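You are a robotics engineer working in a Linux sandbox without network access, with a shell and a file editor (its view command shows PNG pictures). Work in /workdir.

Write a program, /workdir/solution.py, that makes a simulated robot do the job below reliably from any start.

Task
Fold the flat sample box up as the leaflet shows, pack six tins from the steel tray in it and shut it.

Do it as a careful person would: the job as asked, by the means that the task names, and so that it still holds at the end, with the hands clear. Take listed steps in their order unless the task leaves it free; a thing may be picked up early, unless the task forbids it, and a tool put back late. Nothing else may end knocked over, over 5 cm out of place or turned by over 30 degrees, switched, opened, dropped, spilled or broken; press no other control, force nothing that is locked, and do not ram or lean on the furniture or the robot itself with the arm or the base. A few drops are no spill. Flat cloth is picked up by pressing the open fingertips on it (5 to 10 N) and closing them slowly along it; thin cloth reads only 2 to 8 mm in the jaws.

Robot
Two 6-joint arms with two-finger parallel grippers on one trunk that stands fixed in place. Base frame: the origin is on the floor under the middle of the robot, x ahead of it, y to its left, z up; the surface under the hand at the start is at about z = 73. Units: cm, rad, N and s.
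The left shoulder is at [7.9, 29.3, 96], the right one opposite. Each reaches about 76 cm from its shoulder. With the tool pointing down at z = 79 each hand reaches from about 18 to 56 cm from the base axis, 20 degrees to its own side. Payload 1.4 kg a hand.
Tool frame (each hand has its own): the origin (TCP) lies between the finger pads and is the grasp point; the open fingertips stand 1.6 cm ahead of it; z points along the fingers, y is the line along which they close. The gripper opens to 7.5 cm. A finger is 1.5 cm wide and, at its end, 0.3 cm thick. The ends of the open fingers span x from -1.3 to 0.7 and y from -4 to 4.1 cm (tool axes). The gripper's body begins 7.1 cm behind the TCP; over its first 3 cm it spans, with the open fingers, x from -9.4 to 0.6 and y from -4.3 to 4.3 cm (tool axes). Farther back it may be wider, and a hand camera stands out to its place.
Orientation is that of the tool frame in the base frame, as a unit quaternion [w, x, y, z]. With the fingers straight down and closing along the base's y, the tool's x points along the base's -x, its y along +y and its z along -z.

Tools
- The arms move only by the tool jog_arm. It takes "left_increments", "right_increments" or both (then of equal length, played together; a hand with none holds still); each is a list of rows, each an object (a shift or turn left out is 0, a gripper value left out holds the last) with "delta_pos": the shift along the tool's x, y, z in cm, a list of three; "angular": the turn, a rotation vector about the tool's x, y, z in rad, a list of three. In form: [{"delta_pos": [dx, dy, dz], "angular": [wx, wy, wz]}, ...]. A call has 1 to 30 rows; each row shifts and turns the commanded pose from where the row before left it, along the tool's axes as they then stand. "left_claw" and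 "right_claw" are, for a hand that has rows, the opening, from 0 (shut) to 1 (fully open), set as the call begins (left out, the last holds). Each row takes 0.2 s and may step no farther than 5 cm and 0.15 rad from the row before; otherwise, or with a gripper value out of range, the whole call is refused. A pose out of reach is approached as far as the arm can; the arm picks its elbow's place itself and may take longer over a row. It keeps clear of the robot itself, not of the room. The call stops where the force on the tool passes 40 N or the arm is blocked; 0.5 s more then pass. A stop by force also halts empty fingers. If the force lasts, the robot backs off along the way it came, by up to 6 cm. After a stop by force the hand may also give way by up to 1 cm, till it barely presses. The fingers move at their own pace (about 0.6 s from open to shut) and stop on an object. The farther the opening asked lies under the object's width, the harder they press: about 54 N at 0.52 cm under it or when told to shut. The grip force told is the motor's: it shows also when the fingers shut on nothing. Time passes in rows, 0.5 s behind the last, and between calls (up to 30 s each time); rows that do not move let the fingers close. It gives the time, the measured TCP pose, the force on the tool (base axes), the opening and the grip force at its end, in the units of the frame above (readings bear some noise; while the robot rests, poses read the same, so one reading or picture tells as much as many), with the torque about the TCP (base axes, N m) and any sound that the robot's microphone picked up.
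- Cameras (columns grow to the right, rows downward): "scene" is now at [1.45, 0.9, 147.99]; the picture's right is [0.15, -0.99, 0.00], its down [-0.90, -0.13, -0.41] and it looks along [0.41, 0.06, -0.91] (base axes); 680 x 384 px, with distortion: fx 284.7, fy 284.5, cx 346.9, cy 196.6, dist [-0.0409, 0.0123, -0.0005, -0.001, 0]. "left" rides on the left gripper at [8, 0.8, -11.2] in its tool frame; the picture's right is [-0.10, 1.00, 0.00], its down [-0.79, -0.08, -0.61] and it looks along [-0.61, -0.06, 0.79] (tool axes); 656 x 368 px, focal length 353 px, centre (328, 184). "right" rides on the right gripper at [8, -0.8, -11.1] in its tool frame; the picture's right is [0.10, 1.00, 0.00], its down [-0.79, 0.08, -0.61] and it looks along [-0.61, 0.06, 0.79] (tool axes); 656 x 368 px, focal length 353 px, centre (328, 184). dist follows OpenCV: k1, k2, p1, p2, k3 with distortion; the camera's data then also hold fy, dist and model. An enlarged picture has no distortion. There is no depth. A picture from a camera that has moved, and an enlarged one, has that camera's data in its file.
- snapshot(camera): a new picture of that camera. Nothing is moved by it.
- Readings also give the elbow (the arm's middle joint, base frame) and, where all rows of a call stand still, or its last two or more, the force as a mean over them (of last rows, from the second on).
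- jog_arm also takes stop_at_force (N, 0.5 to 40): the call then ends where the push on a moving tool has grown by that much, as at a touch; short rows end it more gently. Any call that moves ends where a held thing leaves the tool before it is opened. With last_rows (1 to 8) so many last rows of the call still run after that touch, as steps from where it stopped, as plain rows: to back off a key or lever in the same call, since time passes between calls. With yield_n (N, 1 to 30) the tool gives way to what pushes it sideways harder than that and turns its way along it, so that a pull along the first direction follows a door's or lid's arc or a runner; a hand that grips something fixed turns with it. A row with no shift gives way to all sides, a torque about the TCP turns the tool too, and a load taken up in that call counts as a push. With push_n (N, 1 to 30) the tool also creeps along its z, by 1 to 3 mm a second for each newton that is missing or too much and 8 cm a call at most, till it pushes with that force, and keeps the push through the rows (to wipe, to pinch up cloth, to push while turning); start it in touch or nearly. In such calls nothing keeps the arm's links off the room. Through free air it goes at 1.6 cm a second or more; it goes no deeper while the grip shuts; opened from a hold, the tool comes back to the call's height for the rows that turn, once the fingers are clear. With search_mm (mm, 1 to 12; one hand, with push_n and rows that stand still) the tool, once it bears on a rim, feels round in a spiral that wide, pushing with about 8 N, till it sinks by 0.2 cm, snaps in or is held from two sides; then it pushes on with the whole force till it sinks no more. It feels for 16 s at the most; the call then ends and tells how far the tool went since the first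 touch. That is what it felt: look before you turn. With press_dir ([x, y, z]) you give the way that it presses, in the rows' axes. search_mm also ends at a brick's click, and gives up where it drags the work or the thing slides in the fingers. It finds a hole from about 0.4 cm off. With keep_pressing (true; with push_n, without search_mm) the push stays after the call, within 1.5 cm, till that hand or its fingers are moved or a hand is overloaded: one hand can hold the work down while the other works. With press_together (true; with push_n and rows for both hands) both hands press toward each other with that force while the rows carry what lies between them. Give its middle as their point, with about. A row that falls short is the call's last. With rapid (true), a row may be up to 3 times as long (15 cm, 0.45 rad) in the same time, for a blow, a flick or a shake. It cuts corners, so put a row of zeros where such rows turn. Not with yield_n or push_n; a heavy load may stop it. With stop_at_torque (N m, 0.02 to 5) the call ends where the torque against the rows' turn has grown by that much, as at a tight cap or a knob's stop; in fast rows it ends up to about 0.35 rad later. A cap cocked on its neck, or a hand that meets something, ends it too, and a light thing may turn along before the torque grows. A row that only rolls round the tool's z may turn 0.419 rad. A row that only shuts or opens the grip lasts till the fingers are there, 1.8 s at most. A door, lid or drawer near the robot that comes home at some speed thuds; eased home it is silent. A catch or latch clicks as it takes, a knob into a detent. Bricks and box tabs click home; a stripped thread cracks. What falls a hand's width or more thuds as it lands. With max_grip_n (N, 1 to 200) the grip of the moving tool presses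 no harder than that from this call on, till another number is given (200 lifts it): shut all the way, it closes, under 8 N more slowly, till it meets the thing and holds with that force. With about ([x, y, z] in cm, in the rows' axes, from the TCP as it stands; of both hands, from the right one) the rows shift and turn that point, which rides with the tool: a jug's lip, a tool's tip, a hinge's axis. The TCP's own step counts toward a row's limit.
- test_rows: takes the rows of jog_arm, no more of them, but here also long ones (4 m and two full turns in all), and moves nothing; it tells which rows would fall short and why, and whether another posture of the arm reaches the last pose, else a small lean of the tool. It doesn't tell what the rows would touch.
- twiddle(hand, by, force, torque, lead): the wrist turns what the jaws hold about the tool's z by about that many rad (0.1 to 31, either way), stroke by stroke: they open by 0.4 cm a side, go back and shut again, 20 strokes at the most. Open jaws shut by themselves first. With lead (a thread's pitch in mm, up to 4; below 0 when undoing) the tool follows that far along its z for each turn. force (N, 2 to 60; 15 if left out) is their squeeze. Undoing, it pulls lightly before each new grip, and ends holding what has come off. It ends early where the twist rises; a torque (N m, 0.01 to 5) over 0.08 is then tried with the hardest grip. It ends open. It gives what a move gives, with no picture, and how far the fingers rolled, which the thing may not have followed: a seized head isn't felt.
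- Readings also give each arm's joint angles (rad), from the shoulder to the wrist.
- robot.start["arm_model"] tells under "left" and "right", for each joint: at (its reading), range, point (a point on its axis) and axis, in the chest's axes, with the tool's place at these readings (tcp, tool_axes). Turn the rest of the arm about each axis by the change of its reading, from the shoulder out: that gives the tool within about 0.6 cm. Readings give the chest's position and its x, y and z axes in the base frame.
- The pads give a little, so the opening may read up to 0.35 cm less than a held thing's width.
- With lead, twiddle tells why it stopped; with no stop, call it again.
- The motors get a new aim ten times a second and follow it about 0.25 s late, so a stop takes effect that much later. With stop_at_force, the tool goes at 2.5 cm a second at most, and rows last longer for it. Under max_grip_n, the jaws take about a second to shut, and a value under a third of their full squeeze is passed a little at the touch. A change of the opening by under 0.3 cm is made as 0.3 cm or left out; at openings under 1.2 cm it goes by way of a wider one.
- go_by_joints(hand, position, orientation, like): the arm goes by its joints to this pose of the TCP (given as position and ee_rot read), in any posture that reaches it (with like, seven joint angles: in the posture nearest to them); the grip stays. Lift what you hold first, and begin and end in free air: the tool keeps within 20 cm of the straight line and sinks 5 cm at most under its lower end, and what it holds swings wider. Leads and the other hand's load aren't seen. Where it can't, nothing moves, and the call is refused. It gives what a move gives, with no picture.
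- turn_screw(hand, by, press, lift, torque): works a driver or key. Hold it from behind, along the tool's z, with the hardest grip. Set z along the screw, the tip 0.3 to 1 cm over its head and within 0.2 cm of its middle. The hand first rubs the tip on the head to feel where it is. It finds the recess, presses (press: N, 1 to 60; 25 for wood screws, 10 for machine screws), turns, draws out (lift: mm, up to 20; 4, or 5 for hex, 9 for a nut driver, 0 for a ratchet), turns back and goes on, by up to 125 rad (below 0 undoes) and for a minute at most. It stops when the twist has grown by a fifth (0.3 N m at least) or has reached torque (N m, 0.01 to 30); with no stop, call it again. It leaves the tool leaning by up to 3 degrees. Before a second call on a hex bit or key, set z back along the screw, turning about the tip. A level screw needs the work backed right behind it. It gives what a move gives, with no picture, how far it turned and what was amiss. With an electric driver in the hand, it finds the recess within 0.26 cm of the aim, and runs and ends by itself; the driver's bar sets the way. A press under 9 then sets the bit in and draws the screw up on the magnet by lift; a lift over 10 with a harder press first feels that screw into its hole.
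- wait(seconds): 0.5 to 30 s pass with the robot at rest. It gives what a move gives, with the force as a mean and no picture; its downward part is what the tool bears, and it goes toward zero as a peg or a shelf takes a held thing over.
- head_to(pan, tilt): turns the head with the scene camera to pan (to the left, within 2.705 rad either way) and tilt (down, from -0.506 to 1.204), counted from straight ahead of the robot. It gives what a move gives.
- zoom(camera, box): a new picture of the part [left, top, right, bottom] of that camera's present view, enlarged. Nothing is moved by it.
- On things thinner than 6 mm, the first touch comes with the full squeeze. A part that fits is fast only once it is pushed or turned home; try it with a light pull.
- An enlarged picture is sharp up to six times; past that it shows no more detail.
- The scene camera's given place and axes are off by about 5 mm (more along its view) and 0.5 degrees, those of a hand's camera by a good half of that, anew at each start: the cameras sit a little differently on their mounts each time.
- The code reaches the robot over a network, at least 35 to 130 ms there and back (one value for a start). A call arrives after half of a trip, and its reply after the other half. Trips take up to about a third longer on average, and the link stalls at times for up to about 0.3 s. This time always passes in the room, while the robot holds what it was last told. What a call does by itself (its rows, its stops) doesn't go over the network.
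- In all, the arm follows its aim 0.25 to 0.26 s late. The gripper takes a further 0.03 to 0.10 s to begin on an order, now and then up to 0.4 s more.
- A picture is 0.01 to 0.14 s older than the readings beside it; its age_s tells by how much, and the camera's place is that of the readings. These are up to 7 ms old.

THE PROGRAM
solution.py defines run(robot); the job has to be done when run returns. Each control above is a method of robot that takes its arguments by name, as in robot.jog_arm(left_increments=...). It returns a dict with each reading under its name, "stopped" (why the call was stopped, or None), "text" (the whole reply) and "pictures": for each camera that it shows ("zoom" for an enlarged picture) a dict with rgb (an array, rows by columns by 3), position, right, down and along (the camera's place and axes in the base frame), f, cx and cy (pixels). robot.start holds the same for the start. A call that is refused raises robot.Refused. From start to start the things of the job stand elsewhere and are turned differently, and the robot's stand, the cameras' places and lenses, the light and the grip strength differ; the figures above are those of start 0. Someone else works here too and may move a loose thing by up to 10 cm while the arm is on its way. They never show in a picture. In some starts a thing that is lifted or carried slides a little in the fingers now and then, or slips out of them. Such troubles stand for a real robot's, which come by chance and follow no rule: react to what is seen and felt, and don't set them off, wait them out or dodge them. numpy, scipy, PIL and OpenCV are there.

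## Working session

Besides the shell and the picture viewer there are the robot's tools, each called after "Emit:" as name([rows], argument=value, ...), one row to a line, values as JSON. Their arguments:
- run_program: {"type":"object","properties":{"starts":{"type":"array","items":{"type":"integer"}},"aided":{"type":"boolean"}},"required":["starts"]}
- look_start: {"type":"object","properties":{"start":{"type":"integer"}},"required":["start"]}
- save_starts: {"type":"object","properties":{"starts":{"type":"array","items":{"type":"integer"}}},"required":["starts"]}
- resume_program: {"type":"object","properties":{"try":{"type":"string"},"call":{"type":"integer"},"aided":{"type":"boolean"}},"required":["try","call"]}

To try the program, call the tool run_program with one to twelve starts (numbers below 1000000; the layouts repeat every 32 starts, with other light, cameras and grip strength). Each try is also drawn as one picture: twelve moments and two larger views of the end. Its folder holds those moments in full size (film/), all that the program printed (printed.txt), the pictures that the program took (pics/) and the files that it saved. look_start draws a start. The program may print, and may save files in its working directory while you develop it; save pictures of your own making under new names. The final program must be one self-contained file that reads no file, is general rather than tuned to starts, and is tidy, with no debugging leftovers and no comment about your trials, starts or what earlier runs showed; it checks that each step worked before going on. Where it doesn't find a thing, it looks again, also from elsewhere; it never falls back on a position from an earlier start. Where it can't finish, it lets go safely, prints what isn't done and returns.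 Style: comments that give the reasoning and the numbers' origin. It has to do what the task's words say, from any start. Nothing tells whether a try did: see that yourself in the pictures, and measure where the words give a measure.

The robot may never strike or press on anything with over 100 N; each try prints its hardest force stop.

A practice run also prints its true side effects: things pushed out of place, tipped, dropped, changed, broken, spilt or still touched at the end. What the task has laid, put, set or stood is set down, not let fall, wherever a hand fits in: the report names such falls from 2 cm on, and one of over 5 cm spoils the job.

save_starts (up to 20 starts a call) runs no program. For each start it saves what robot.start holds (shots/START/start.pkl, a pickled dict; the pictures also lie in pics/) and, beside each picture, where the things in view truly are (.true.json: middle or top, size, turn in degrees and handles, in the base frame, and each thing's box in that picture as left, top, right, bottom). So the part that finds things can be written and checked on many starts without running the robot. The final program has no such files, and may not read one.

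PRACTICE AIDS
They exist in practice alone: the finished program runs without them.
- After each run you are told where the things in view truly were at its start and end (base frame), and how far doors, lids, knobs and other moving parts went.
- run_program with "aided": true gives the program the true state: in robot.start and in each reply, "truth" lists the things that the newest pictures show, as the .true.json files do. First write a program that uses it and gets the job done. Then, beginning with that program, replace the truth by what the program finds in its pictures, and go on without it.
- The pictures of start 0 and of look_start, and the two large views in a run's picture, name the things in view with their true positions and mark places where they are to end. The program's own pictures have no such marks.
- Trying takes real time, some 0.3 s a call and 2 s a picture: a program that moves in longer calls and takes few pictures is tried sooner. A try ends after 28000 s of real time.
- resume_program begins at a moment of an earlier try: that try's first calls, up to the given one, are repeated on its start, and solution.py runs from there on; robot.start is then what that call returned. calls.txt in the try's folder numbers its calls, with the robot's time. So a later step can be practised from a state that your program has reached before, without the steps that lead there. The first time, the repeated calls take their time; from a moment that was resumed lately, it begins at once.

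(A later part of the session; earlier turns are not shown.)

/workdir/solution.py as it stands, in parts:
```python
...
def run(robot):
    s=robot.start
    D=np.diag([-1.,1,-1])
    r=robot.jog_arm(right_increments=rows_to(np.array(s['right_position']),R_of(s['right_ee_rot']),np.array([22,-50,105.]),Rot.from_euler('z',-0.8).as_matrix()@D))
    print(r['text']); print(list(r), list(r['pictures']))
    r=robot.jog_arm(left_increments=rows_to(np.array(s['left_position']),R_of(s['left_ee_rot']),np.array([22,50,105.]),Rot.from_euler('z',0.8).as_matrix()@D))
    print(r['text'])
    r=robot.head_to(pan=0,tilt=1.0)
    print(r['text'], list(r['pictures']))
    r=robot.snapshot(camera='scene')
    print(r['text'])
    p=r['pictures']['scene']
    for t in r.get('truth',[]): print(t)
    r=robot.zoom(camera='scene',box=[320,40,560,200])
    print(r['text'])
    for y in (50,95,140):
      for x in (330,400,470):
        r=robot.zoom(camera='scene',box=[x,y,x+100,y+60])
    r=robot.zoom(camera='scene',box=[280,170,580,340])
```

```bash
cd /workdir; ls -R runs/003_start3; cat runs/003_start3/calls.txt; head -c 2500 runs/003_start3/printed.txt
```

```text
runs/003_start3:
calls.txt
film
film.png
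pics
printed.txt
solution.py

runs/003_start3/film:
00_0s.png
01_0s.png
02_5s.png
03_5s.png
04_5s.png
05_5s.png
06_6s.png
07_6s.png
08_6s.png
09_6s.png
10_7s.png
11_7s.png

runs/003_start3/pics:
000_left.json
000_left.png
000_right.json
000_right.png
000_scene.json
000_scene.png
005_scene.json
005_scene.png
006_zoom.json
006_zoom.png
007_zoom.json
007_zoom.png
008_zoom.json
008_zoom.png
009_zoom.json
009_zoom.png
010_zoom.json
010_zoom.png
011_zoom.json
011_zoom.png
012_zoom.json
012_zoom.png
013_zoom.json
013_zoom.png
014_zoom.json
014_zoom.png
015_zoom.json
015_zoom.png
016_zoom.json
016_zoom.png
1 3.0 s jog_arm
2 5.0 s jog_arm
3 6.2 s head_to
4 6.3 s snapshot
5 6.3 s zoom
6 6.4 s zoom
7 6.5 s zoom
8 6.5 s zoom
9 6.6 s zoom
10 6.7 s zoom
11 6.7 s zoom
12 6.8 s zoom
13 6.9 s zoom
14 6.9 s zoom
15 7.0 s zoom
t: 3.0
left_position: [32.46, 22.74, 99.9]
left_ee_rot: [0.002, 0.002, 1.0, 0.002]
left_wrist_force: [0.4, 0.0, 0.1]
left_moment: [0.02, -0.01, 0.02]
left_grip_width: 7.49
left_gripper_force: 0.1
left_joint angles: [0.234, 0.169, 0.0, 1.566, 1.401, 1.576, 0.23]
left_elbow: [12.31, 28.51, 122.01]
right_position: [22.55, -44.82, 103.45]
right_ee_rot: [0.004, 0.348, 0.938, -0.004]
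right_wrist_force: [-1.4, 1.1, -0.6]
right_moment: [-0.05, -0.03, 0.0]
right_grip_width: 7.49
right_gripper_force: 0.2
right_joint angles: [-0.724, -0.014, 0.0, 1.62, 1.524, 1.576, -0.012]
right_elbow: [7.2, -31.1, 122.4]
right hand out of reach, approached as far as the arm can: row 12 (row 12: joint 4 at its end (1 is at the shoulder); short by 1.9 cm and 0.035 rad)
right joints allow a turn about the tool's z of: [1.396, -1.222]
chest position: [-0.01, -0.01, 96.01]
chest axes: [[1.0, -0.0001, 0.0], [0.0001, 1.0, 0.0], [0.0, 0.0, 1.0]]
head pan, tilt: [0.159, 0.976]
['stopped', 'text', 't', 'left_position', 'left_ee_rot', 'left_wrist_force', 'left_moment', 'left_grip_width', 'left_gripper_force', 'left_joint angles', 'left_elbow', 'right_position', 'right_ee_rot', 'right_wrist_force', 'right_moment', 'right_grip_width', 'right_gripper_force', 'right_joint angles', 'right_elbow', 'right hand out of reach, approached as far as the arm can', "right joints allow a turn about the tool's z of", 'chest position', 'chest axes', 'head pan, tilt', 'truth', 'pictures'] []
t: 5.0
left_position: [24.82, 43.59, 103.45]
left_ee_rot: [0.005, -0.298, 0.954, 0.003]
left_wrist_force: [-1.4, -1.2, -1.8]
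left_moment: [0.02, -0.05, 0.04]
left_grip_width: 7.49
left_gripper_force: 0.2
left_joint angles: [-0.62, 0.026, 0.0, 1.581, 1.525, 1.574, -0.014]
left_elbow: [8.2, 31.48, 122.41]
left hand out of reach, approached as far as the arm can: row 7 (row 7: joint 4 at its end (1 is at the shoulder); short by 3.4 cm and 0.105 rad)
right_position: [22.53, -44.79, 103.41]
right_ee_rot: [0.004, 0.348, 0.938, -0.004]
right_wrist_force: [1.5, -0.5, 1.2]
right_moment: [-0.08, -0.01, -0.02]
right_grip_width: 7.49
right_gripper_force: 0.1
right_joint angles: [-0.724, -0.014, 0.0, 1.623, 1.524, 1.576, -0.012]
right_elbow: [7.2, -31.1, 122.4]
left joints allow a turn about the tool's z of: [1.571, -1.571]
chest position: [-0.01, -0.01, 96.01]
chest axes: [[1.0, 0.0, 0.0], [0.0, 1.0, 0.0], [0.0, 0.0, 1.0]]
head pan, tilt: [0.159, 0.976]
t: 6.2
left_position: [24.83, 43.59, 103.45]
left_ee_rot: [0.005, -0.298, 0.954, 0
```

View /workdir/runs/003_start3/film.png

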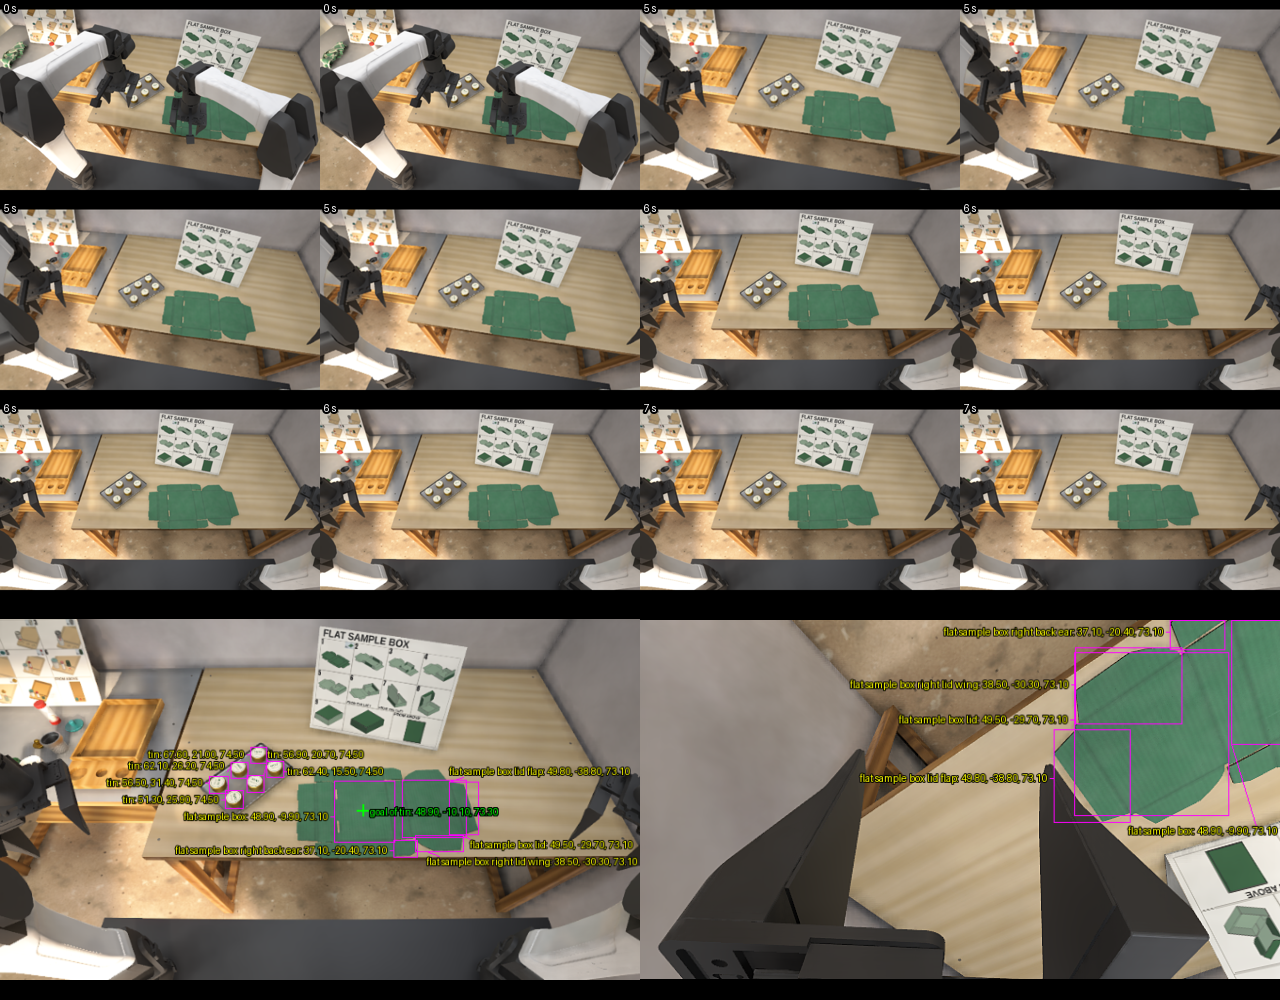

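View /workdir/runs/003_start3/pics/006_zoom.png

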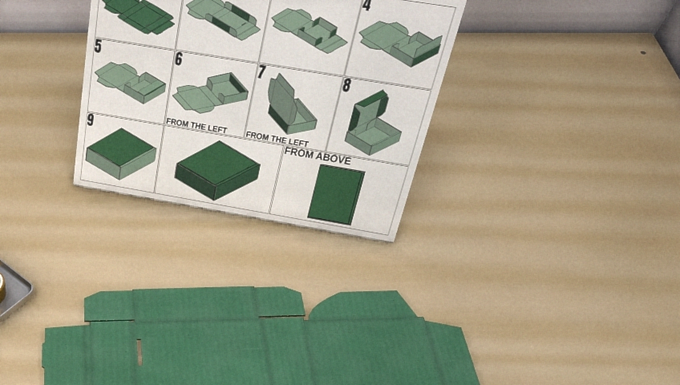

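View /workdir/runs/003_start3/pics/016_zoom.png

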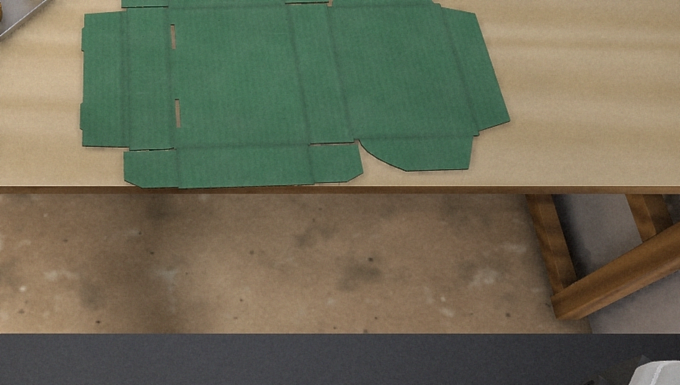

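View /workdir/runs/003_start3/pics/007_zoom.png

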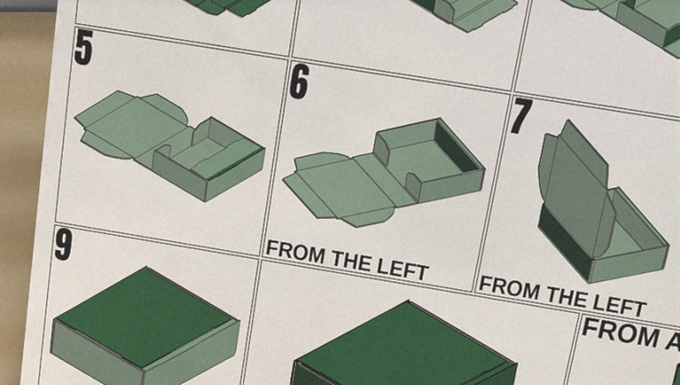

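```bash
cd /workdir; python3 - <<'E'
s=open('solution.py').read()
i=s.index("    r=robot.head_to(pan=0")
s=s[:i]+'''    r=robot.head_to(pan=0,tilt=1.0)
    for (x,y) in [(335,18),(400,28),(330,48),(395,58),(325,80),(390,92)]:
        r=robot.zoom(camera='scene',box=[x,y,x+92,y+52])
    r=robot.zoom(camera='scene',box=[305,150,515,268])
    for x in (310,380,420):
      for y in (155,200):
        r=robot.zoom(camera='scene',box=[x,y,x+104,y+59])
    r=robot.head_to(pan=-0.9,tilt=1.0)
    r=robot.snapshot(camera='scene')
'''
open('solution.py','w').write(s)
E
```

```text
(no output)
```

Emit:
run_program(starts=[3])

```text
start 3: the program ran to its end; ended at 9 s after 18 calls; force stops 0; side effects: none; picture: runs/004_start3/film.png
truly, at the start (base frame, cm): flat sample box middle [48.9, -9.9, 73.1], turned -178.0 degrees; tin middle [56.9, 20.7, 74.5], turned -114.0 degrees; flat sample box inside top [48.9, -10.1, 73.3], turned -178.0 degrees; tin middle [62.4, 15.5, 74.5], turned -68.0 degrees; tin middle [67.6, 21.0, 74.5], turned -91.0 degrees; tin middle [51.3, 25.9, 74.5], turned -160.0 degrees; tin middle [62.1, 26.2, 74.5], turned -137.0 degrees; tin middle [56.5, 31.4, 74.5], turned 177.0 degrees; flat sample box right front ear middle [36.4, -0.1, 73.1], turned to -0.0 degrees (shut 90.0, open 0.0); flat sample box right side middle [36.8, -10.3, 73.1], turned to 0.0 degrees (shut 90.0, open 0.0); flat sample box right back ear middle [37.1, -20.4, 73.1], turned to 0.0 degrees (shut 90.0, open 0.0); flat sample box front wall middle [48.5, 0.2, 73.1], turned to -0.0 degrees (shut 90.0, open 0.0); flat sample box wall top middle [48.4, 3.0, 73.1], turned to -0.0 degrees (shut 90.0, open 0.0); flat sample box inner wall middle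 [48.4, 5.7, 73.1], turned to 0.0 degrees (shut 90.0, open 0.0); flat sample box back wall middle [49.2, -20.1, 73.1], turned to -0.0 degrees (shut 90.0, open 0.0); flat sample box right lid wing middle [38.5, -30.3, 73.1], turned to 0.0 degrees (shut 90.0, open 0.0)
truly, at the end (base frame, cm): flat sample box middle [48.9, -9.9, 73.1], turned -178.0 degrees; tin middle [56.9, 20.7, 74.5], turned -114.0 degrees; flat sample box inside top [48.9, -10.1, 73.3], turned -178.0 degrees; tin middle [62.4, 15.5, 74.5], turned -68.0 degrees; tin middle [67.6, 21.0, 74.5], turned -91.0 degrees; tin middle [51.3, 25.9, 74.5], turned -160.0 degrees; tin middle [62.1, 26.2, 74.5], turned -137.0 degrees; tin middle [56.5, 31.4, 74.5], turned 177.0 degrees; flat sample box right lid wing middle [38.5, -30.3, 73.1], turned to 0.0 degrees (shut 90.0, open 0.0); flat sample box right back ear middle [37.1, -20.4, 73.1], turned to 0.0 degrees (shut 90.0, open 0.0); flat sample box lid flap middle [49.8, -38.8, 73.1], turned to 0.0 degrees (shut 90.0, open 0.0); flat sample box lid middle [49.5, -29.7, 73.1], turned to 0.0 degrees (shut 90.0, open 0.0)
truly, parts that move: flat sample box right front ear turns from 90 (shut) to 0 (open) degrees: -0 at the start, -0 to -0 on the way, -0 at the end; flat sample box right side turns from 90 (shut) to 0 (open) degrees: 0 at the start, 0 to 0 on the way, 0 at the end; flat sample box right back ear turns from 90 (shut) to 0 (open) degrees: 0 at the start, 0 to 0 on the way, 0 at the end; flat sample box front wall turns from 90 (shut) to 0 (open) degrees: -0 at the start, -0 to -0 on the way, -0 at the end; flat sample box wall top turns from 90 (shut) to 0 (open) degrees: -0 at the start, -0 to -0 on the way, -0 at the end; flat sample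 box inner wall turns from 90 (shut) to 0 (open) degrees: 0 at the start, 0 to 0 on the way, 0 at the end; flat sample box back wall turns from 90 (shut) to 0 (open) degrees: -0 at the start, -0 to -0 on the way, -0 at the end; flat sample box right lid wing turns from 90 (shut) to 0 (open) degrees: 0 at the start, 0 to 0 on the way, 0 at the end
t: 3.0
left_position: [32.46, 22.74, 99.9]
left_ee_rot: [0.002, 0.002, 1.0, 0.002]
left_wrist_force: [0.0, 0.2, -0.2]
left_moment: [0.02, -0.01, 0.02]
left_grip_width: 7.49
left_gripper_force: 0.1
left_joint angles: [0.234, 0.169, 0.0, 1.566, 1.401, 1.576, 0.23]
left_elbow: [12.31, 28.51, 122.01]
right_position: [22.46, -44.72, 103.48]
right_ee_rot: [0.005, 0.349, 0.937, -0.004]
right_wrist_force: [-3.2, 3.8, -3.0]
right_moment: [-0.07, -0.01, 0.03]
right_grip_width: 7.49
right_gripper_force: 0.2
right_joint angles: [-0.724, -0.019, 0.0, 1.625, 1.524, 1.574, -0.012]
right_elbow: [7.1, -31.0, 122.4]
right hand out of reach, approached as far as the arm can: row 12 (row 12: joint 4 at its end (1 is at the shoulder); short by 1.9 cm and 0.035 rad)
right joints allow a turn about the tool's z of: [1.396, -1.222]
chest position: [-0.01, -0.01, 96.01]
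chest axes: [[1.0, 0.0, 0.0], [0.0, 1.0, 0.0], [0.0, 0.0, 1.0]]
head pan, tilt: [0.159, 0.976]
['stopped', 'text', 't', 'left_position', 'left_ee_rot', 'left_wrist_force', 'left_moment', 'left_grip_width', 'left_gripper_force', 'left_joint angles', 'left_elbow', 'right_position', 'right_ee_rot', 'right_wrist_force', 'right_moment', 'right_grip_width', 'right_gripper_force', 'right_joint angles', 'right_elbow', 'right hand out of reach, approached as far as the arm can', "right joints allow a turn about the tool's z of", 'chest position', 'chest axes', 'head pan, tilt', 'pictures'] []
t: 5.0
left_position: [24.83, 43.59, 103.45]
left_ee_rot: [0.005, -0.298, 0.954, 0.003]
left_wrist_force: [-1.3, -1.1, -1.7]
left_moment: [0.02, -0.05, 0.04]
left_grip_width: 7.49
left_gripper_force: 0.2
left_joint angles: [-0.62, 0.026, 0.0, 1.581, 1.525, 1.574, -0.014]
left_elbow: [8.2, 31.58, 122.41]
left hand out of reach, approached as far as the arm can: row 7 (row 7: joint 4 at its end (1 is at the shoulder); short by 3.4 cm and 0.105 rad)
right_position: [22.49, -44.74, 103.44]
right_ee_rot: [0.005, 0.348, 0.938, -0.005]
right_wrist_force: [-1.9, 3.0, -2.4]
right_moment: [-0.07, -0.02, -0.01]
right_grip_width: 7.49
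right_gripper_force: 0.1
right_joint angles: [-0.723, -0.017, 0.0, 1.625, 1.524, 1.576, -0.012]
right_elbow: [7.1, -31.0, 122.4]
left joints allow a turn about the tool's z of: [1.571, -1.571]
chest position: [-0.01, -0.01, 96.01]
chest axes: [[1.0, 0.0, 0.0], [0.0, 1.0, 0.0], [0.0, 0.0, 1.0]]
head pan, tilt: [0.159, 0.976]
```

```bash
cd /workdir; ls runs/004_start3/pics | grep png | tr '\n' ' '; cat > dev/mont.py <<'E'
import sys
from PIL import Image, ImageDraw
# usage: mont.py out cols scale files...
out=sys.argv[1];cols=int(sys.argv[2]);sc=float(sys.argv[3]);fs=sys.argv[4:]
ims=[Image.open(f).convert('RGB') for f in fs]
w=int(max(i.width for i in ims)*sc);h=int(max(i.height for i in ims)*sc)
W=Image.new('RGB',(w*cols,h*((len(ims)+cols-1)//cols)))
for k,(i,f) in enumerate(zip(ims,fs)):
    i=i.resize((int(i.width*sc),int(i.height*sc)),Image.LANCZOS)
    d=ImageDraw.Draw(i);t=f.split('/')[-1][:-4];d.rectangle([0,0,7*len(t),12],fill='black');d.text((2,0),t,fill='yellow')
    W.paste(i,(w*(k%cols),h*(k//cols)))
W.save(out)
E
python3 dev/mont.py /tmp/a.png 2 1 runs/004_start3/pics/00[5-9]_zoom.png runs/004_start3/pics/010_zoom.png;  python3 dev/mont.py /tmp/b.png 2 1 runs/004_start3/pics/01[1-7]_zoom.png runs/004_start3/pics/01*_scene.png
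```

```text
000_left.png 000_right.png 000_scene.png 005_zoom.png 006_zoom.png 007_zoom.png 008_zoom.png 009_zoom.png 010_zoom.png 011_zoom.png 012_zoom.png 013_zoom.png 014_zoom.png 015_zoom.png 016_zoom.png 017_zoom.png 019_scene.png 
```

View /tmp/a.png

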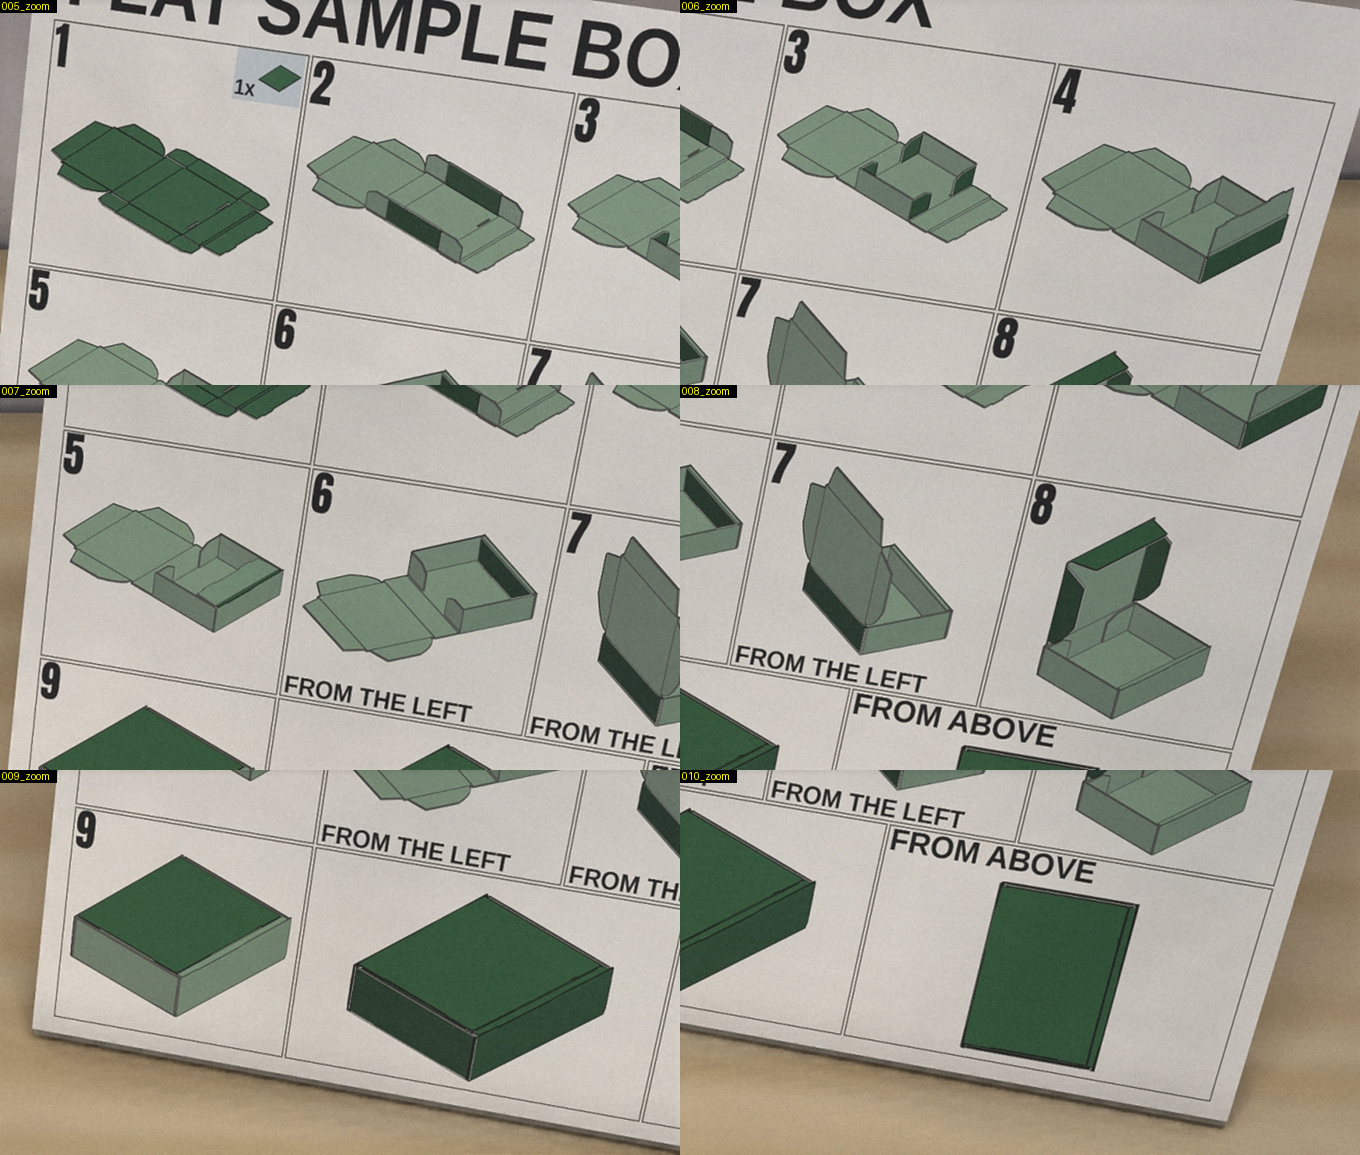

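View /tmp/b.png

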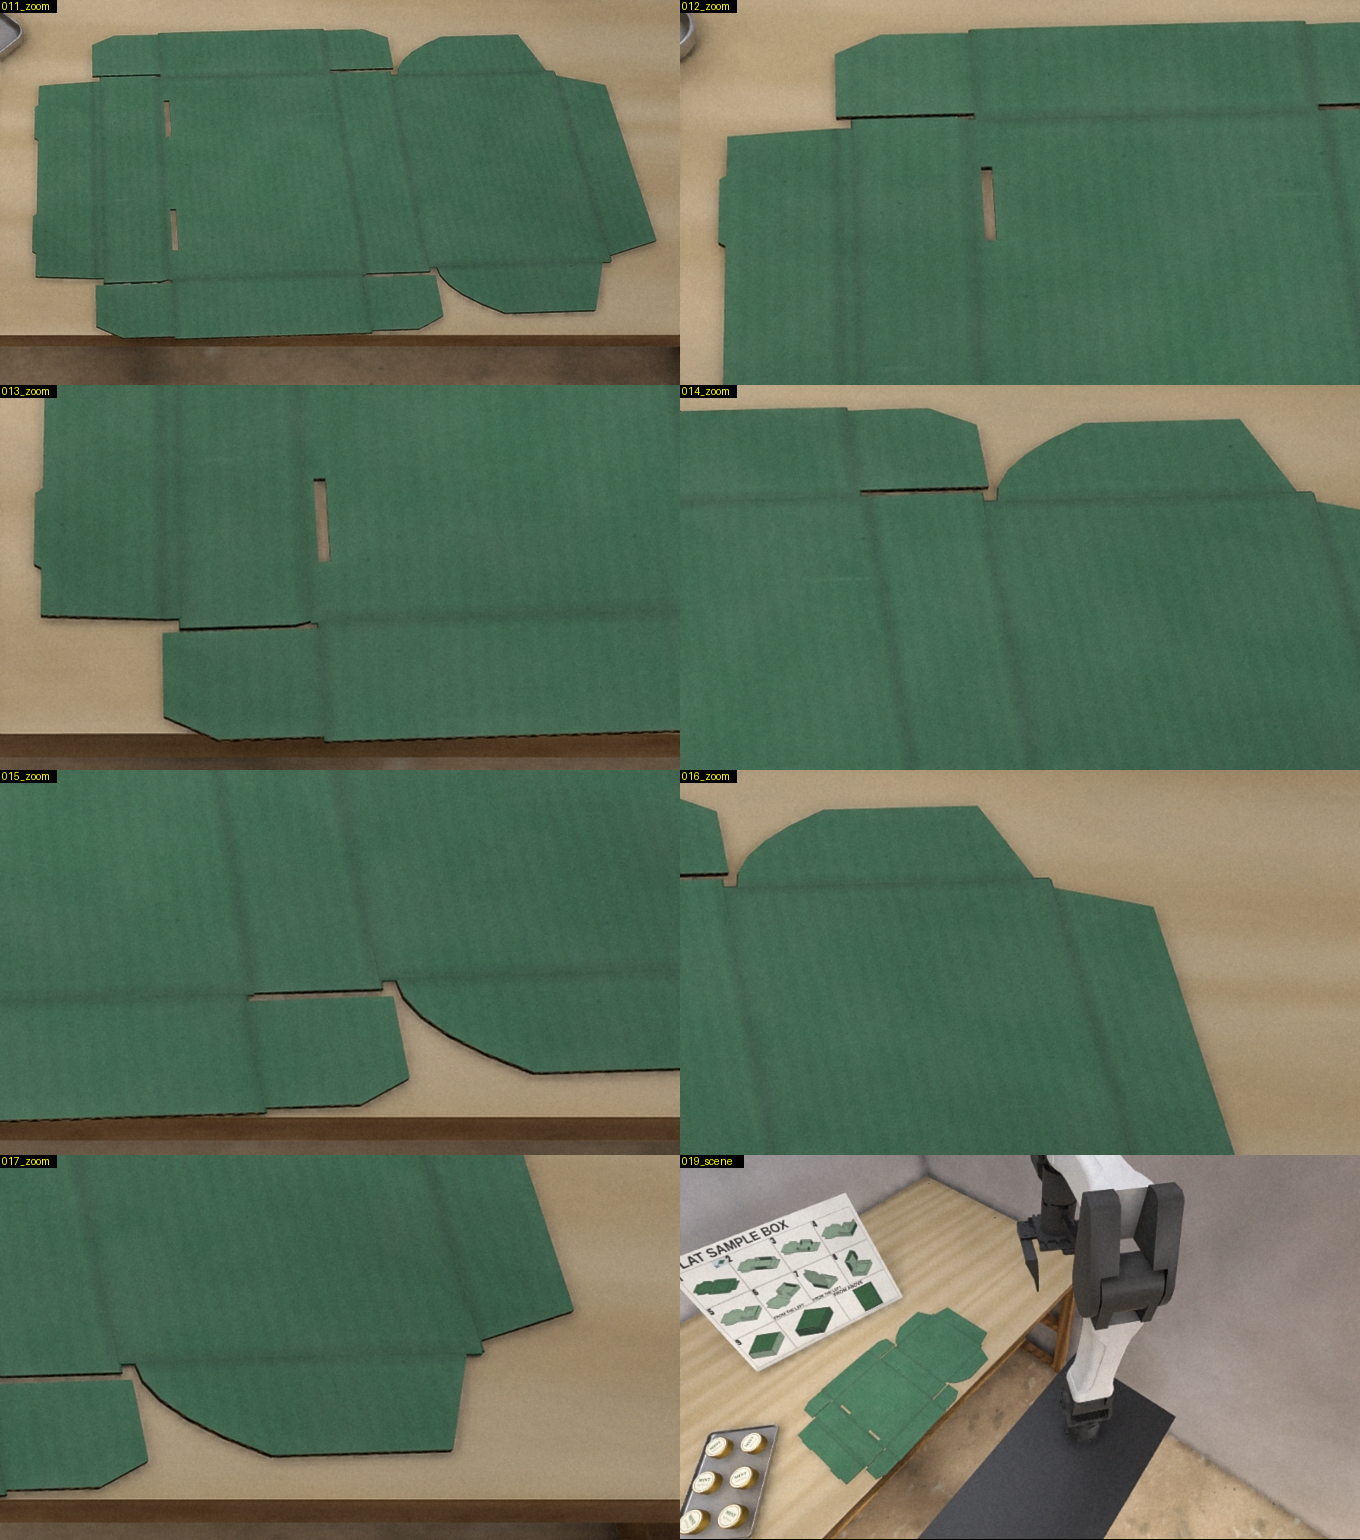

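```bash
cd /workdir
cat > dev/rect.py <<'E'
import json,numpy as np,cv2,sys
def load(p):
    c=json.load(open(p[:-4]+'.json'));c={k:(np.array(v) if isinstance(v,list) else v) for k,v in c.items()}
    c['rgb']=cv2.imread(p)[:,:,::-1].copy();return c
def proj(c,P):
    d=P-c['position'];z=d@c['along'];x=d@c['right']/z;y=d@c['down']/z
    if 'dist' in c:
        k1,k2,p1,p2,k3=c['dist'];r2=x*x+y*y;g=1+k1*r2+k2*r2**2+k3*r2**3
        x,y=x*g+2*p1*x*y+p2*(r2+2*x*x),y*g+p1*(r2+2*y*y)+2*p2*x*y
    return np.stack([c['cx']+c['f']*x,c['cy']+c.get('fy',c['f'])*y],-1)
if __name__=='__main__':
    S=30
    vs=np.arange(20,-33,-1/S);us=np.arange(16,-16,-1/S)
    V,U=np.meshgrid(vs,us);a=np.radians(2.0)
    P=np.stack([48.9+U*np.cos(a)-V*np.sin(a),-9.9+U*np.sin(a)+V*np.cos(a),0*U+73.3],-1)
    out=np.zeros(U.shape+(3,),np.uint8)
    for k in [11,12,13,14,15,16,17]:
        c=load(f'runs/004_start3/pics/{k:03d}_zoom.png');print(c['f'],c['cx'],c['cy'])
        m=proj(c,P).astype(np.float32)-0.5
        im=cv2.remap(c['rgb'],m[...,0],m[...,1],cv2.INTER_CUBIC)
        ok=(m[...,0]>2)&(m[...,0]<677)&(m[...,1]>2)&(m[...,1]<381)
        out[ok]=im[ok]
    cv2.imwrite('/tmp/rect.png',out[:,:,::-1])
    g=out.astype(float);mask=((g[...,1]-g[...,0])>8).astype(np.uint8)
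    mask=cv2.medianBlur(mask,3)
    cs,_=cv2.findContours(mask,cv2.RETR_CCOMP,cv2.CHAIN_APPROX_NONE)
    for c in cs:
        if cv2.contourArea(c)>200:
            q=cv2.approxPolyDP(c,2.0,True)[:,0]
            print([(round(float(us[y]),2),round(float(vs[x]),2)) for x,y in q])
E
python3 dev/rect.py
```

```text
1077.9 134.3 151.9
2189.2 241.2 271.1
2185.9 241.0 -22.2
2176.6 -214.6 271.2
2173.4 -214.0 -22.2
2157.6 -470.2 270.8
2154.1 -469.4 -21.3
[(9.43, 17.9), (7.5, 17.9), (7.23, 18.2), (4.2, 18.2), (3.87, 17.9), (-3.2, 17.9), (-3.47, 18.2), (-6.53, 18.2), (-6.83, 17.9), (-8.73, 17.9), (-9.1, 12.77), (-9.2, 12.63), (-9.53, 12.57), (-9.53, 8.13), (-9.43, 7.67), (-9.57, 7.33), (-9.73, 7.47), (-9.67, 12.57), (-9.77, 13.27), (-13.1, 13.23), (-14.07, 11.33), (-14.1, 7.43), (-14.33, 7.3), (-14.33, -7.47), (-14.13, -7.6), (-14.13, -11.03), (-13.2, -13.0), (-13.07, -13.1), (-9.8, -13.1), (-9.77, -7.6), (-9.63, -7.5), (-9.4, -7.97), (-9.43, -12.7), (-9.07, -12.87), (-9.13, -13.4), (-9.77, -13.53), (-10.5, -14.0), (-11.47, -15.03), (-12.27, -16.27), (-13.03, -17.77), (-13.07, -24.77), (-9.13, -26.4), (-9.1, -26.97), (-8.93, -27.1), (-8.57, -27.1), (-8.4, -27.37), (-7.4, -30.9), (-7.23, -31.17), (7.87, -31.23), (9.0, -27.33), (9.13, -27.17), (9.5, -27.17), (9.6, -27.07), (9.6, -26.53), (13.7, -24.87), (13.67, -17.87), (12.93, -16.4), (12.1, -15.1), (11.0, -13.97), (10.43, -13.6), (9.7, -13.43), (9.6, -13.33), (9.6, -12.9), (10.03, -12.77), (10.03, -7.87), (10.13, -7.57), (10.37, -7.63), (10.43, -13.13), (13.7, -13.17), (13.87, -13.03), (14.8, -11.1), (14.77, -7.63), (14.97, -7.47), (15.0, 6.97), (14.97, 7.23), (14.8, 7.4), (14.83, 11.17), (13.77, 13.23), (10.47, 13.23), (10.37, 12.03), (10.4, 9.0), (10.37, 8.57), (10.27, 8.57), (10.27, 12.5), (9.77, 12.67), (9.63, 15.93)]
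[(-3.17, 7.1), (-3.23, 6.7), (-6.87, 6.77), (-6.8, 7.2), (-3.37, 7.2)]
[(7.53, 6.77), (7.3, 6.67), (4.03, 6.67), (3.83, 6.77), (3.8, 7.03), (3.9, 7.17), (7.0, 7.2), (7.47, 7.13)]
```

View /tmp/rect.png

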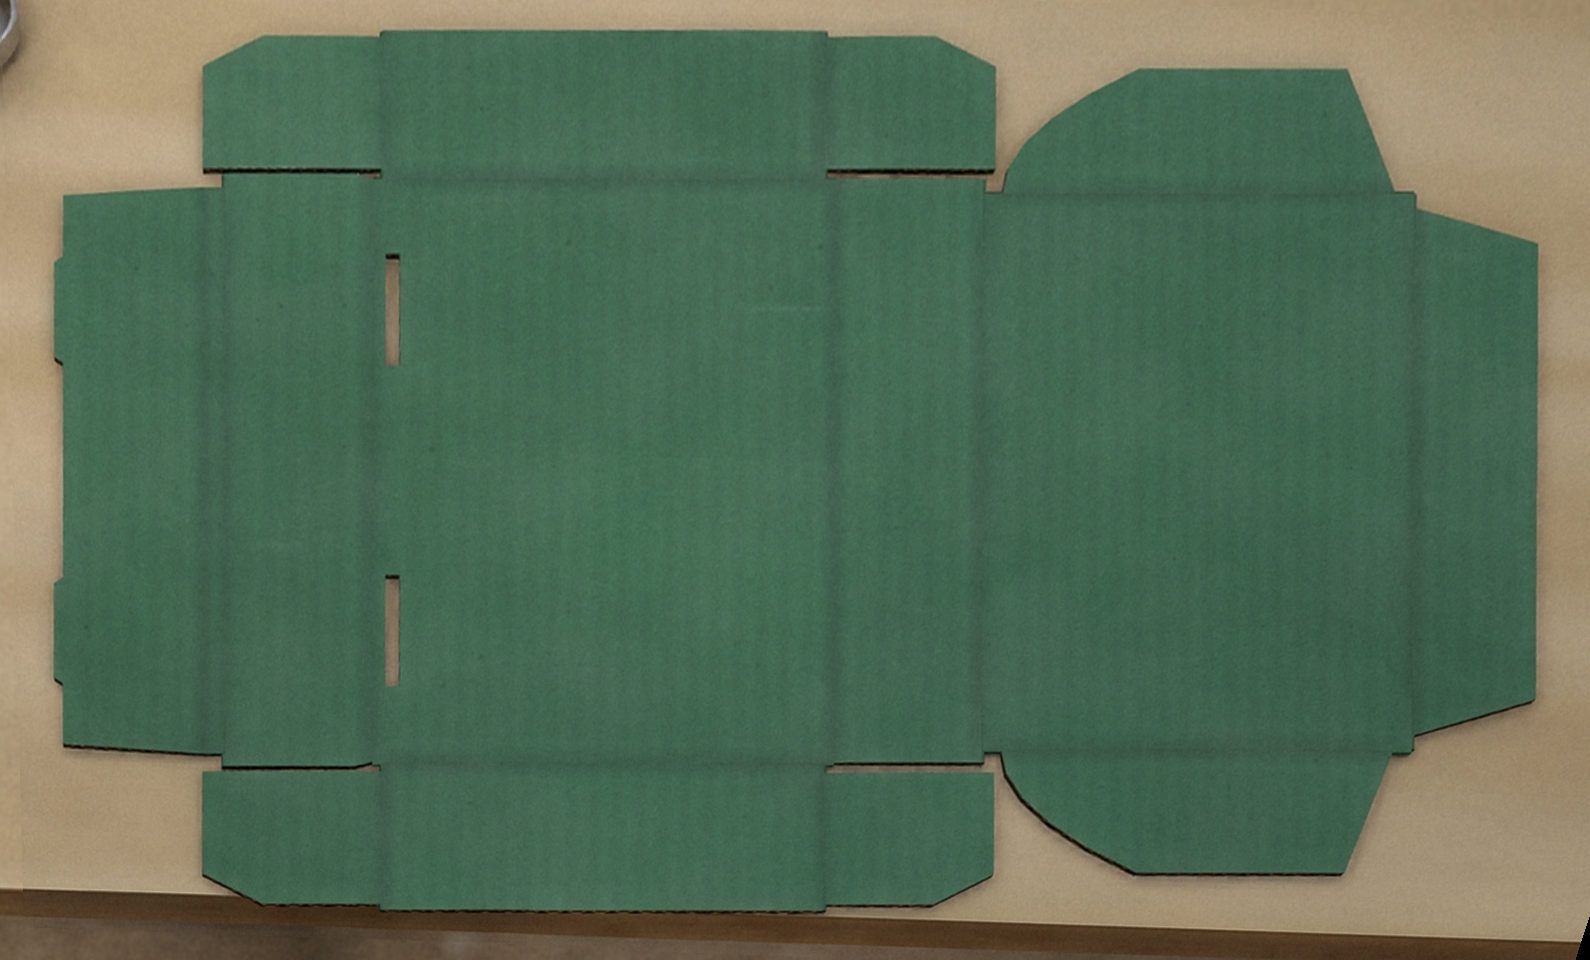

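```bash
cd /workdir; cat > dev/kin.py <<'E'
import numpy as np,pickle
from scipy.spatial.transform import Rotation as Rot
def rot(v): return Rot.from_rotvec(v).as_matrix()
class Kin:
    def __init__(s,m,chest=(0,0,96)):
        k=[0,1,3,4,5,6]
        s.at=np.array(m['at'])[k];s.rng=np.array(m['range'])[k];s.pt=np.array(m['point'])[k]+chest;s.ax=np.array(m['axis'])[k]
        s.ax/=np.linalg.norm(s.ax,axis=1)[:,None]
        s.tcp=np.array(m['tcp'])+chest;s.R0=np.array(m['tool_axes']).T
    def fk(s,q):
        R=np.eye(3);t=np.zeros(3);A=[];P=[]
        for i in range(6):
            A.append(R@s.ax[i]);P.append(R@s.pt[i]+t)
            a=s.ax[i];th=q[i]-s.at[i];K=np.array([[0,-a[2],a[1]],[a[2],0,-a[0]],[-a[1],a[0],0]])
            Q=np.eye(3)+np.sin(th)*K+(1-np.cos(th))*K@K
            t=t+R@(s.pt[i]-Q@s.pt[i]);R=R@Q
        return R@s.tcp+t,R@s.R0,np.array(A),np.array(P)
    def ik(s,p,R,q=None,n=40):
        q=s.at.copy() if q is None else q.copy()
        for it in range(n):
            p0,R0,A,P=s.fk(q)
            e=np.r_[p-p0,20*Rot.from_matrix(R@R0.T).as_rotvec()]
            if np.linalg.norm(e)<0.02: break
            J=np.vstack([np.cross(A,p0-P).T,20*A.T])
            dq=np.linalg.solve(J.T@J+1.0*np.eye(6),J.T@e)
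            dq*=min(1,0.4/np.abs(dq).max())
            q=np.clip(q+dq,s.rng[:,0],s.rng[:,1])
        return q,np.linalg.norm(e)
d=pickle.load(open('/workdir/shots/0/start.pkl','rb'))
K={h:Kin(d['arm_model'][h]) for h in ('left','right')}
D=np.diag([-1.,1,-1])
if __name__=='__main__':
    # max radial distance from the base joint for a tool pitched outward by t (deg)
    k=K['right']
    for z in (75,80,90):
      for t in (-60,-45,-30,-15,0,15,30,45,60):
        ok=[];q=None
        for x in np.arange(10,85,1.):
            R=rot([0,-np.radians(t),0])@D
            q,e=k.ik(np.array([x,-30,z]),R,np.array([0,.8,1.4,.6,1.57,0]))
            if e<0.1: ok.append(x-6)
        print(z,t,(ok[0],ok[-1]) if ok else None)
E
python3 dev/kin.py
cat > solution.py <<'E'
import numpy as np
from scipy.spatial.transform import Rotation as Rot
def R_of(q): return Rot.from_quat([q[1],q[2],q[3],q[0]]).as_matrix()
def rot(v): return Rot.from_rotvec(v).as_matrix()
def rows_to(p0,R0,p1,R1,step=4,astep=0.12):
    rv=Rot.from_matrix(R0.T@R1).as_rotvec()
    n=int(max(1,np.ceil(np.linalg.norm(p1-p0)/step),np.ceil(np.linalg.norm(rv)/astep)))
    rows=[];R=R0
    for i in range(n):
        rows.append({'delta_pos':list(R.T@(p1-p0)/n),'angular':list(rv/n)})
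        R=R@Rot.from_rotvec(rv/n).as_matrix()
    return rows
D=np.diag([-1.,1,-1])
def run(robot):
    s=robot.start
    cmd={h:(np.array(s[h+'_position']),R_of(s[h+'_ee_rot'])) for h in ('left','right')}
    log=open('log.txt','w')
    def go(h,p,R=None,step=4,**kw):
        R=cmd[h][1] if R is None else R
        p=np.array(p,float)
        r=robot.jog_arm(**{h+'_increments':rows_to(*cmd[h],p,R,step)},**kw)
        cmd[h]=(p,R)
        print(h,r['t'],p,'err',np.round(r[h+'_position']-p,2),np.round(np.degrees(Rot.from_matrix(R_of(r[h+'_ee_rot'])@R.T).as_rotvec()),1),r[h+'_wrist_force'],r['stopped'],[l for l in r['text'].split('\n') if not l.startswith(('left_','right_','chest','head','t:'))],file=log)
        return r
    go('left',[28,42,98],rot([0,0,.5])@D)
    go('right',[42,-10,90],D)
    for i in range(3): go('right',[42,-10,90])
    go('right',[42,-10,80],right_claw=0)
    for z in (77,76,75.5,75,74.5,74,73.5,73,72.5,72.5,72.5,72,73,74,75,77,80):
        go('right',[48,-10,z],step=2)
    for i in range(6): go('right',[48,-10+0.2*i,80])
    for i in range(6): go('right',[48+0.2*i,-9,80])
    for i in range(6): go('right',[49,-9,80+0.2*i])
    go('right',[45,-10,90],D)
    # gripper seen from the side, by the head
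    robot.head_to(pan=0,tilt=1.0)
    def shot():
        c=robot.snapshot(camera='scene')['pictures']['scene']
        d=cmd['right'][0]-5*cmd['right'][1][:,2]-c['position'];x=c['cx']+c['f']*(d@c['right'])/(d@c['along']);y=c['cy']+c['f']*(d@c['down'])/(d@c['along'])
        r=robot.zoom(camera='scene',box=[int(x-90),int(y-50),int(x+90),int(y+52)])
        print('shot',r.get('right_position'),r.get('right_ee_rot'),file=log)
    go('right',[42,0,92],rot([0.0,0,0.0])@rot([1.2,0,0])@D);shot()
    go('right',[42,0,92],right_claw=1);shot()
    go('right',[42,0,92],cmd['right'][1]@rot([0,0,-1.2]));shot()
    go('right',[42,0,92],right_claw=0);shot()
    robot.snapshot(camera='right')
E
```

```text
75 -60 (np.float64(4.0), np.float64(21.0))
75 -45 (np.float64(4.0), np.float64(28.0))
75 -30 (np.float64(4.0), np.float64(35.0))
75 -15 (np.float64(4.0), np.float64(43.0))
75 0 (np.float64(6.0), np.float64(49.0))
75 15 (np.float64(12.0), np.float64(55.0))
75 30 (np.float64(19.0), np.float64(61.0))
75 45 (np.float64(25.0), np.float64(67.0))
75 60 (np.float64(33.0), np.float64(72.0))
80 -60 (np.float64(4.0), np.float64(19.0))
80 -45 (np.float64(4.0), np.float64(26.0))
80 -30 (np.float64(4.0), np.float64(34.0))
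80 -15 (np.float64(4.0), np.float64(42.0))
80 0 (np.float64(4.0), np.float64(48.0))
80 15 (np.float64(6.0), np.float64(55.0))
80 30 (np.float64(15.0), np.float64(61.0))
80 45 (np.float64(24.0), np.float64(67.0))
80 60 (np.float64(30.0), np.float64(72.0))
90 -60 (np.float64(4.0), np.float64(11.0))
90 -45 (np.float64(4.0), np.float64(18.0))
90 -30 (np.float64(4.0), np.float64(26.0))
90 -15 (np.float64(4.0), np.float64(36.0))
90 0 (np.float64(4.0), np.float64(45.0))
90 15 (np.float64(4.0), np.float64(52.0))
90 30 (np.float64(4.0), np.float64(59.0))
90 45 (np.float64(11.0), np.float64(65.0))
90 60 (np.float64(18.0), np.float64(71.0))
```

Emit:
run_program(starts=[3])

```text
start 3: the program ran to its end; ended at 45 s after 56 calls; force stops 0; side effects: none; picture: runs/005_start3/film.png
truly, at the start (base frame, cm): flat sample box middle [48.9, -9.9, 73.1], turned -178.0 degrees; tin middle [56.9, 20.7, 74.5], turned -114.0 degrees; flat sample box inside top [48.9, -10.1, 73.3], turned -178.0 degrees; tin middle [62.4, 15.5, 74.5], turned -68.0 degrees; tin middle [67.6, 21.0, 74.5], turned -91.0 degrees; tin middle [51.3, 25.9, 74.5], turned -160.0 degrees; tin middle [62.1, 26.2, 74.5], turned -137.0 degrees; tin middle [56.5, 31.4, 74.5], turned 177.0 degrees; flat sample box right front ear middle [36.4, -0.1, 73.1], turned to -0.0 degrees (shut 90.0, open 0.0); flat sample box right side middle [36.8, -10.3, 73.1], turned to 0.0 degrees (shut 90.0, open 0.0); flat sample box right back ear middle [37.1, -20.4, 73.1], turned to 0.0 degrees (shut 90.0, open 0.0); flat sample box front wall middle [48.5, 0.2, 73.1], turned to -0.0 degrees (shut 90.0, open 0.0); flat sample box wall top middle [48.4, 3.0, 73.1], turned to -0.0 degrees (shut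 90.0, open 0.0); flat sample box inner wall middle [48.4, 5.7, 73.1], turned to 0.0 degrees (shut 90.0, open 0.0); flat sample box back wall middle [49.2, -20.1, 73.1], turned to -0.0 degrees (shut 90.0, open 0.0); flat sample box right lid wing middle [38.5, -30.3, 73.1], turned to 0.0 degrees (shut 90.0, open 0.0)
truly, at the end (base frame, cm): flat sample box middle [48.9, -9.9, 73.1], turned -178.0 degrees; tin middle [56.9, 20.7, 74.5], turned -114.0 degrees; flat sample box inside top [48.9, -10.1, 73.3], turned -178.0 degrees; tin middle [62.4, 15.5, 74.5], turned -68.0 degrees; tin middle [67.6, 21.0, 74.5], turned -91.0 degrees; tin middle [51.3, 25.9, 74.5], turned -160.0 degrees; tin middle [62.1, 26.2, 74.5], turned -137.0 degrees; tin middle [56.5, 31.4, 74.5], turned 177.0 degrees; flat sample box right front ear middle [36.4, -0.1, 73.2], turned to -0.0 degrees (shut 90.0, open 0.0); flat sample box front wall middle [48.5, 0.2, 73.2], turned to -0.0 degrees (shut 90.0, open 0.0); flat sample box wall top middle [48.4, 3.0, 73.2], turned to -0.0 degrees (shut 90.0, open 0.0); flat sample box inner wall middle [48.4, 5.7, 73.2], turned to -0.0 degrees (shut 90.0, open 0.0); flat sample box right side middle [36.8, -10.3, 73.2], turned to 0.0 degrees (shut 90.0, open 0.0); flat sample box left front ear middle [60.6, 0.7, 73.2], turned to -0.0 degrees (shut 90.0, open 0.0); flat sample box right back ear middle [37.1, -20.4, 73.2], turned to 0.1 degrees (shut 90.0, open 0.0); flat sample box back wall middle [49.2, -20.1, 73.2], turned to 0.0 degrees (shut 90.0, open 0.0)
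truly, parts that move: flat sample box right front ear turns from 90 (shut) to 0 (open) degrees: -0 at the start, -0 to -0 on the way, -0 at the end; flat sample box right side turns from 90 (shut) to 0 (open) degrees: 0 at the start, 0 to 0 on the way, 0 at the end; flat sample box right back ear turns from 90 (shut) to 0 (open) degrees: 0 at the start, 0 to 0.1 on the way, 0.1 at the end; flat sample box front wall turns from 90 (shut) to 0 (open) degrees: -0 at the start, -0 to -0 on the way, -0 at the end; flat sample box wall top turns from 90 (shut) to 0 (open) degrees: -0 at the start, -0 to -0 on the way, -0 at the end; flat sample box inner wall turns from 90 (shut) to 0 (open) degrees: 0 at the start, 0 to 0 on the way, -0 at the end; flat sample box back wall turns from 90 (shut) to 0 (open) degrees: -0 at the start, -0 to 0.1 on the way, 0 at the end; flat sample box right lid wing turns from 90 (shut) to 0 (open) degrees: 0 at the start, 0 to 0 on the way, 0 at the end
```

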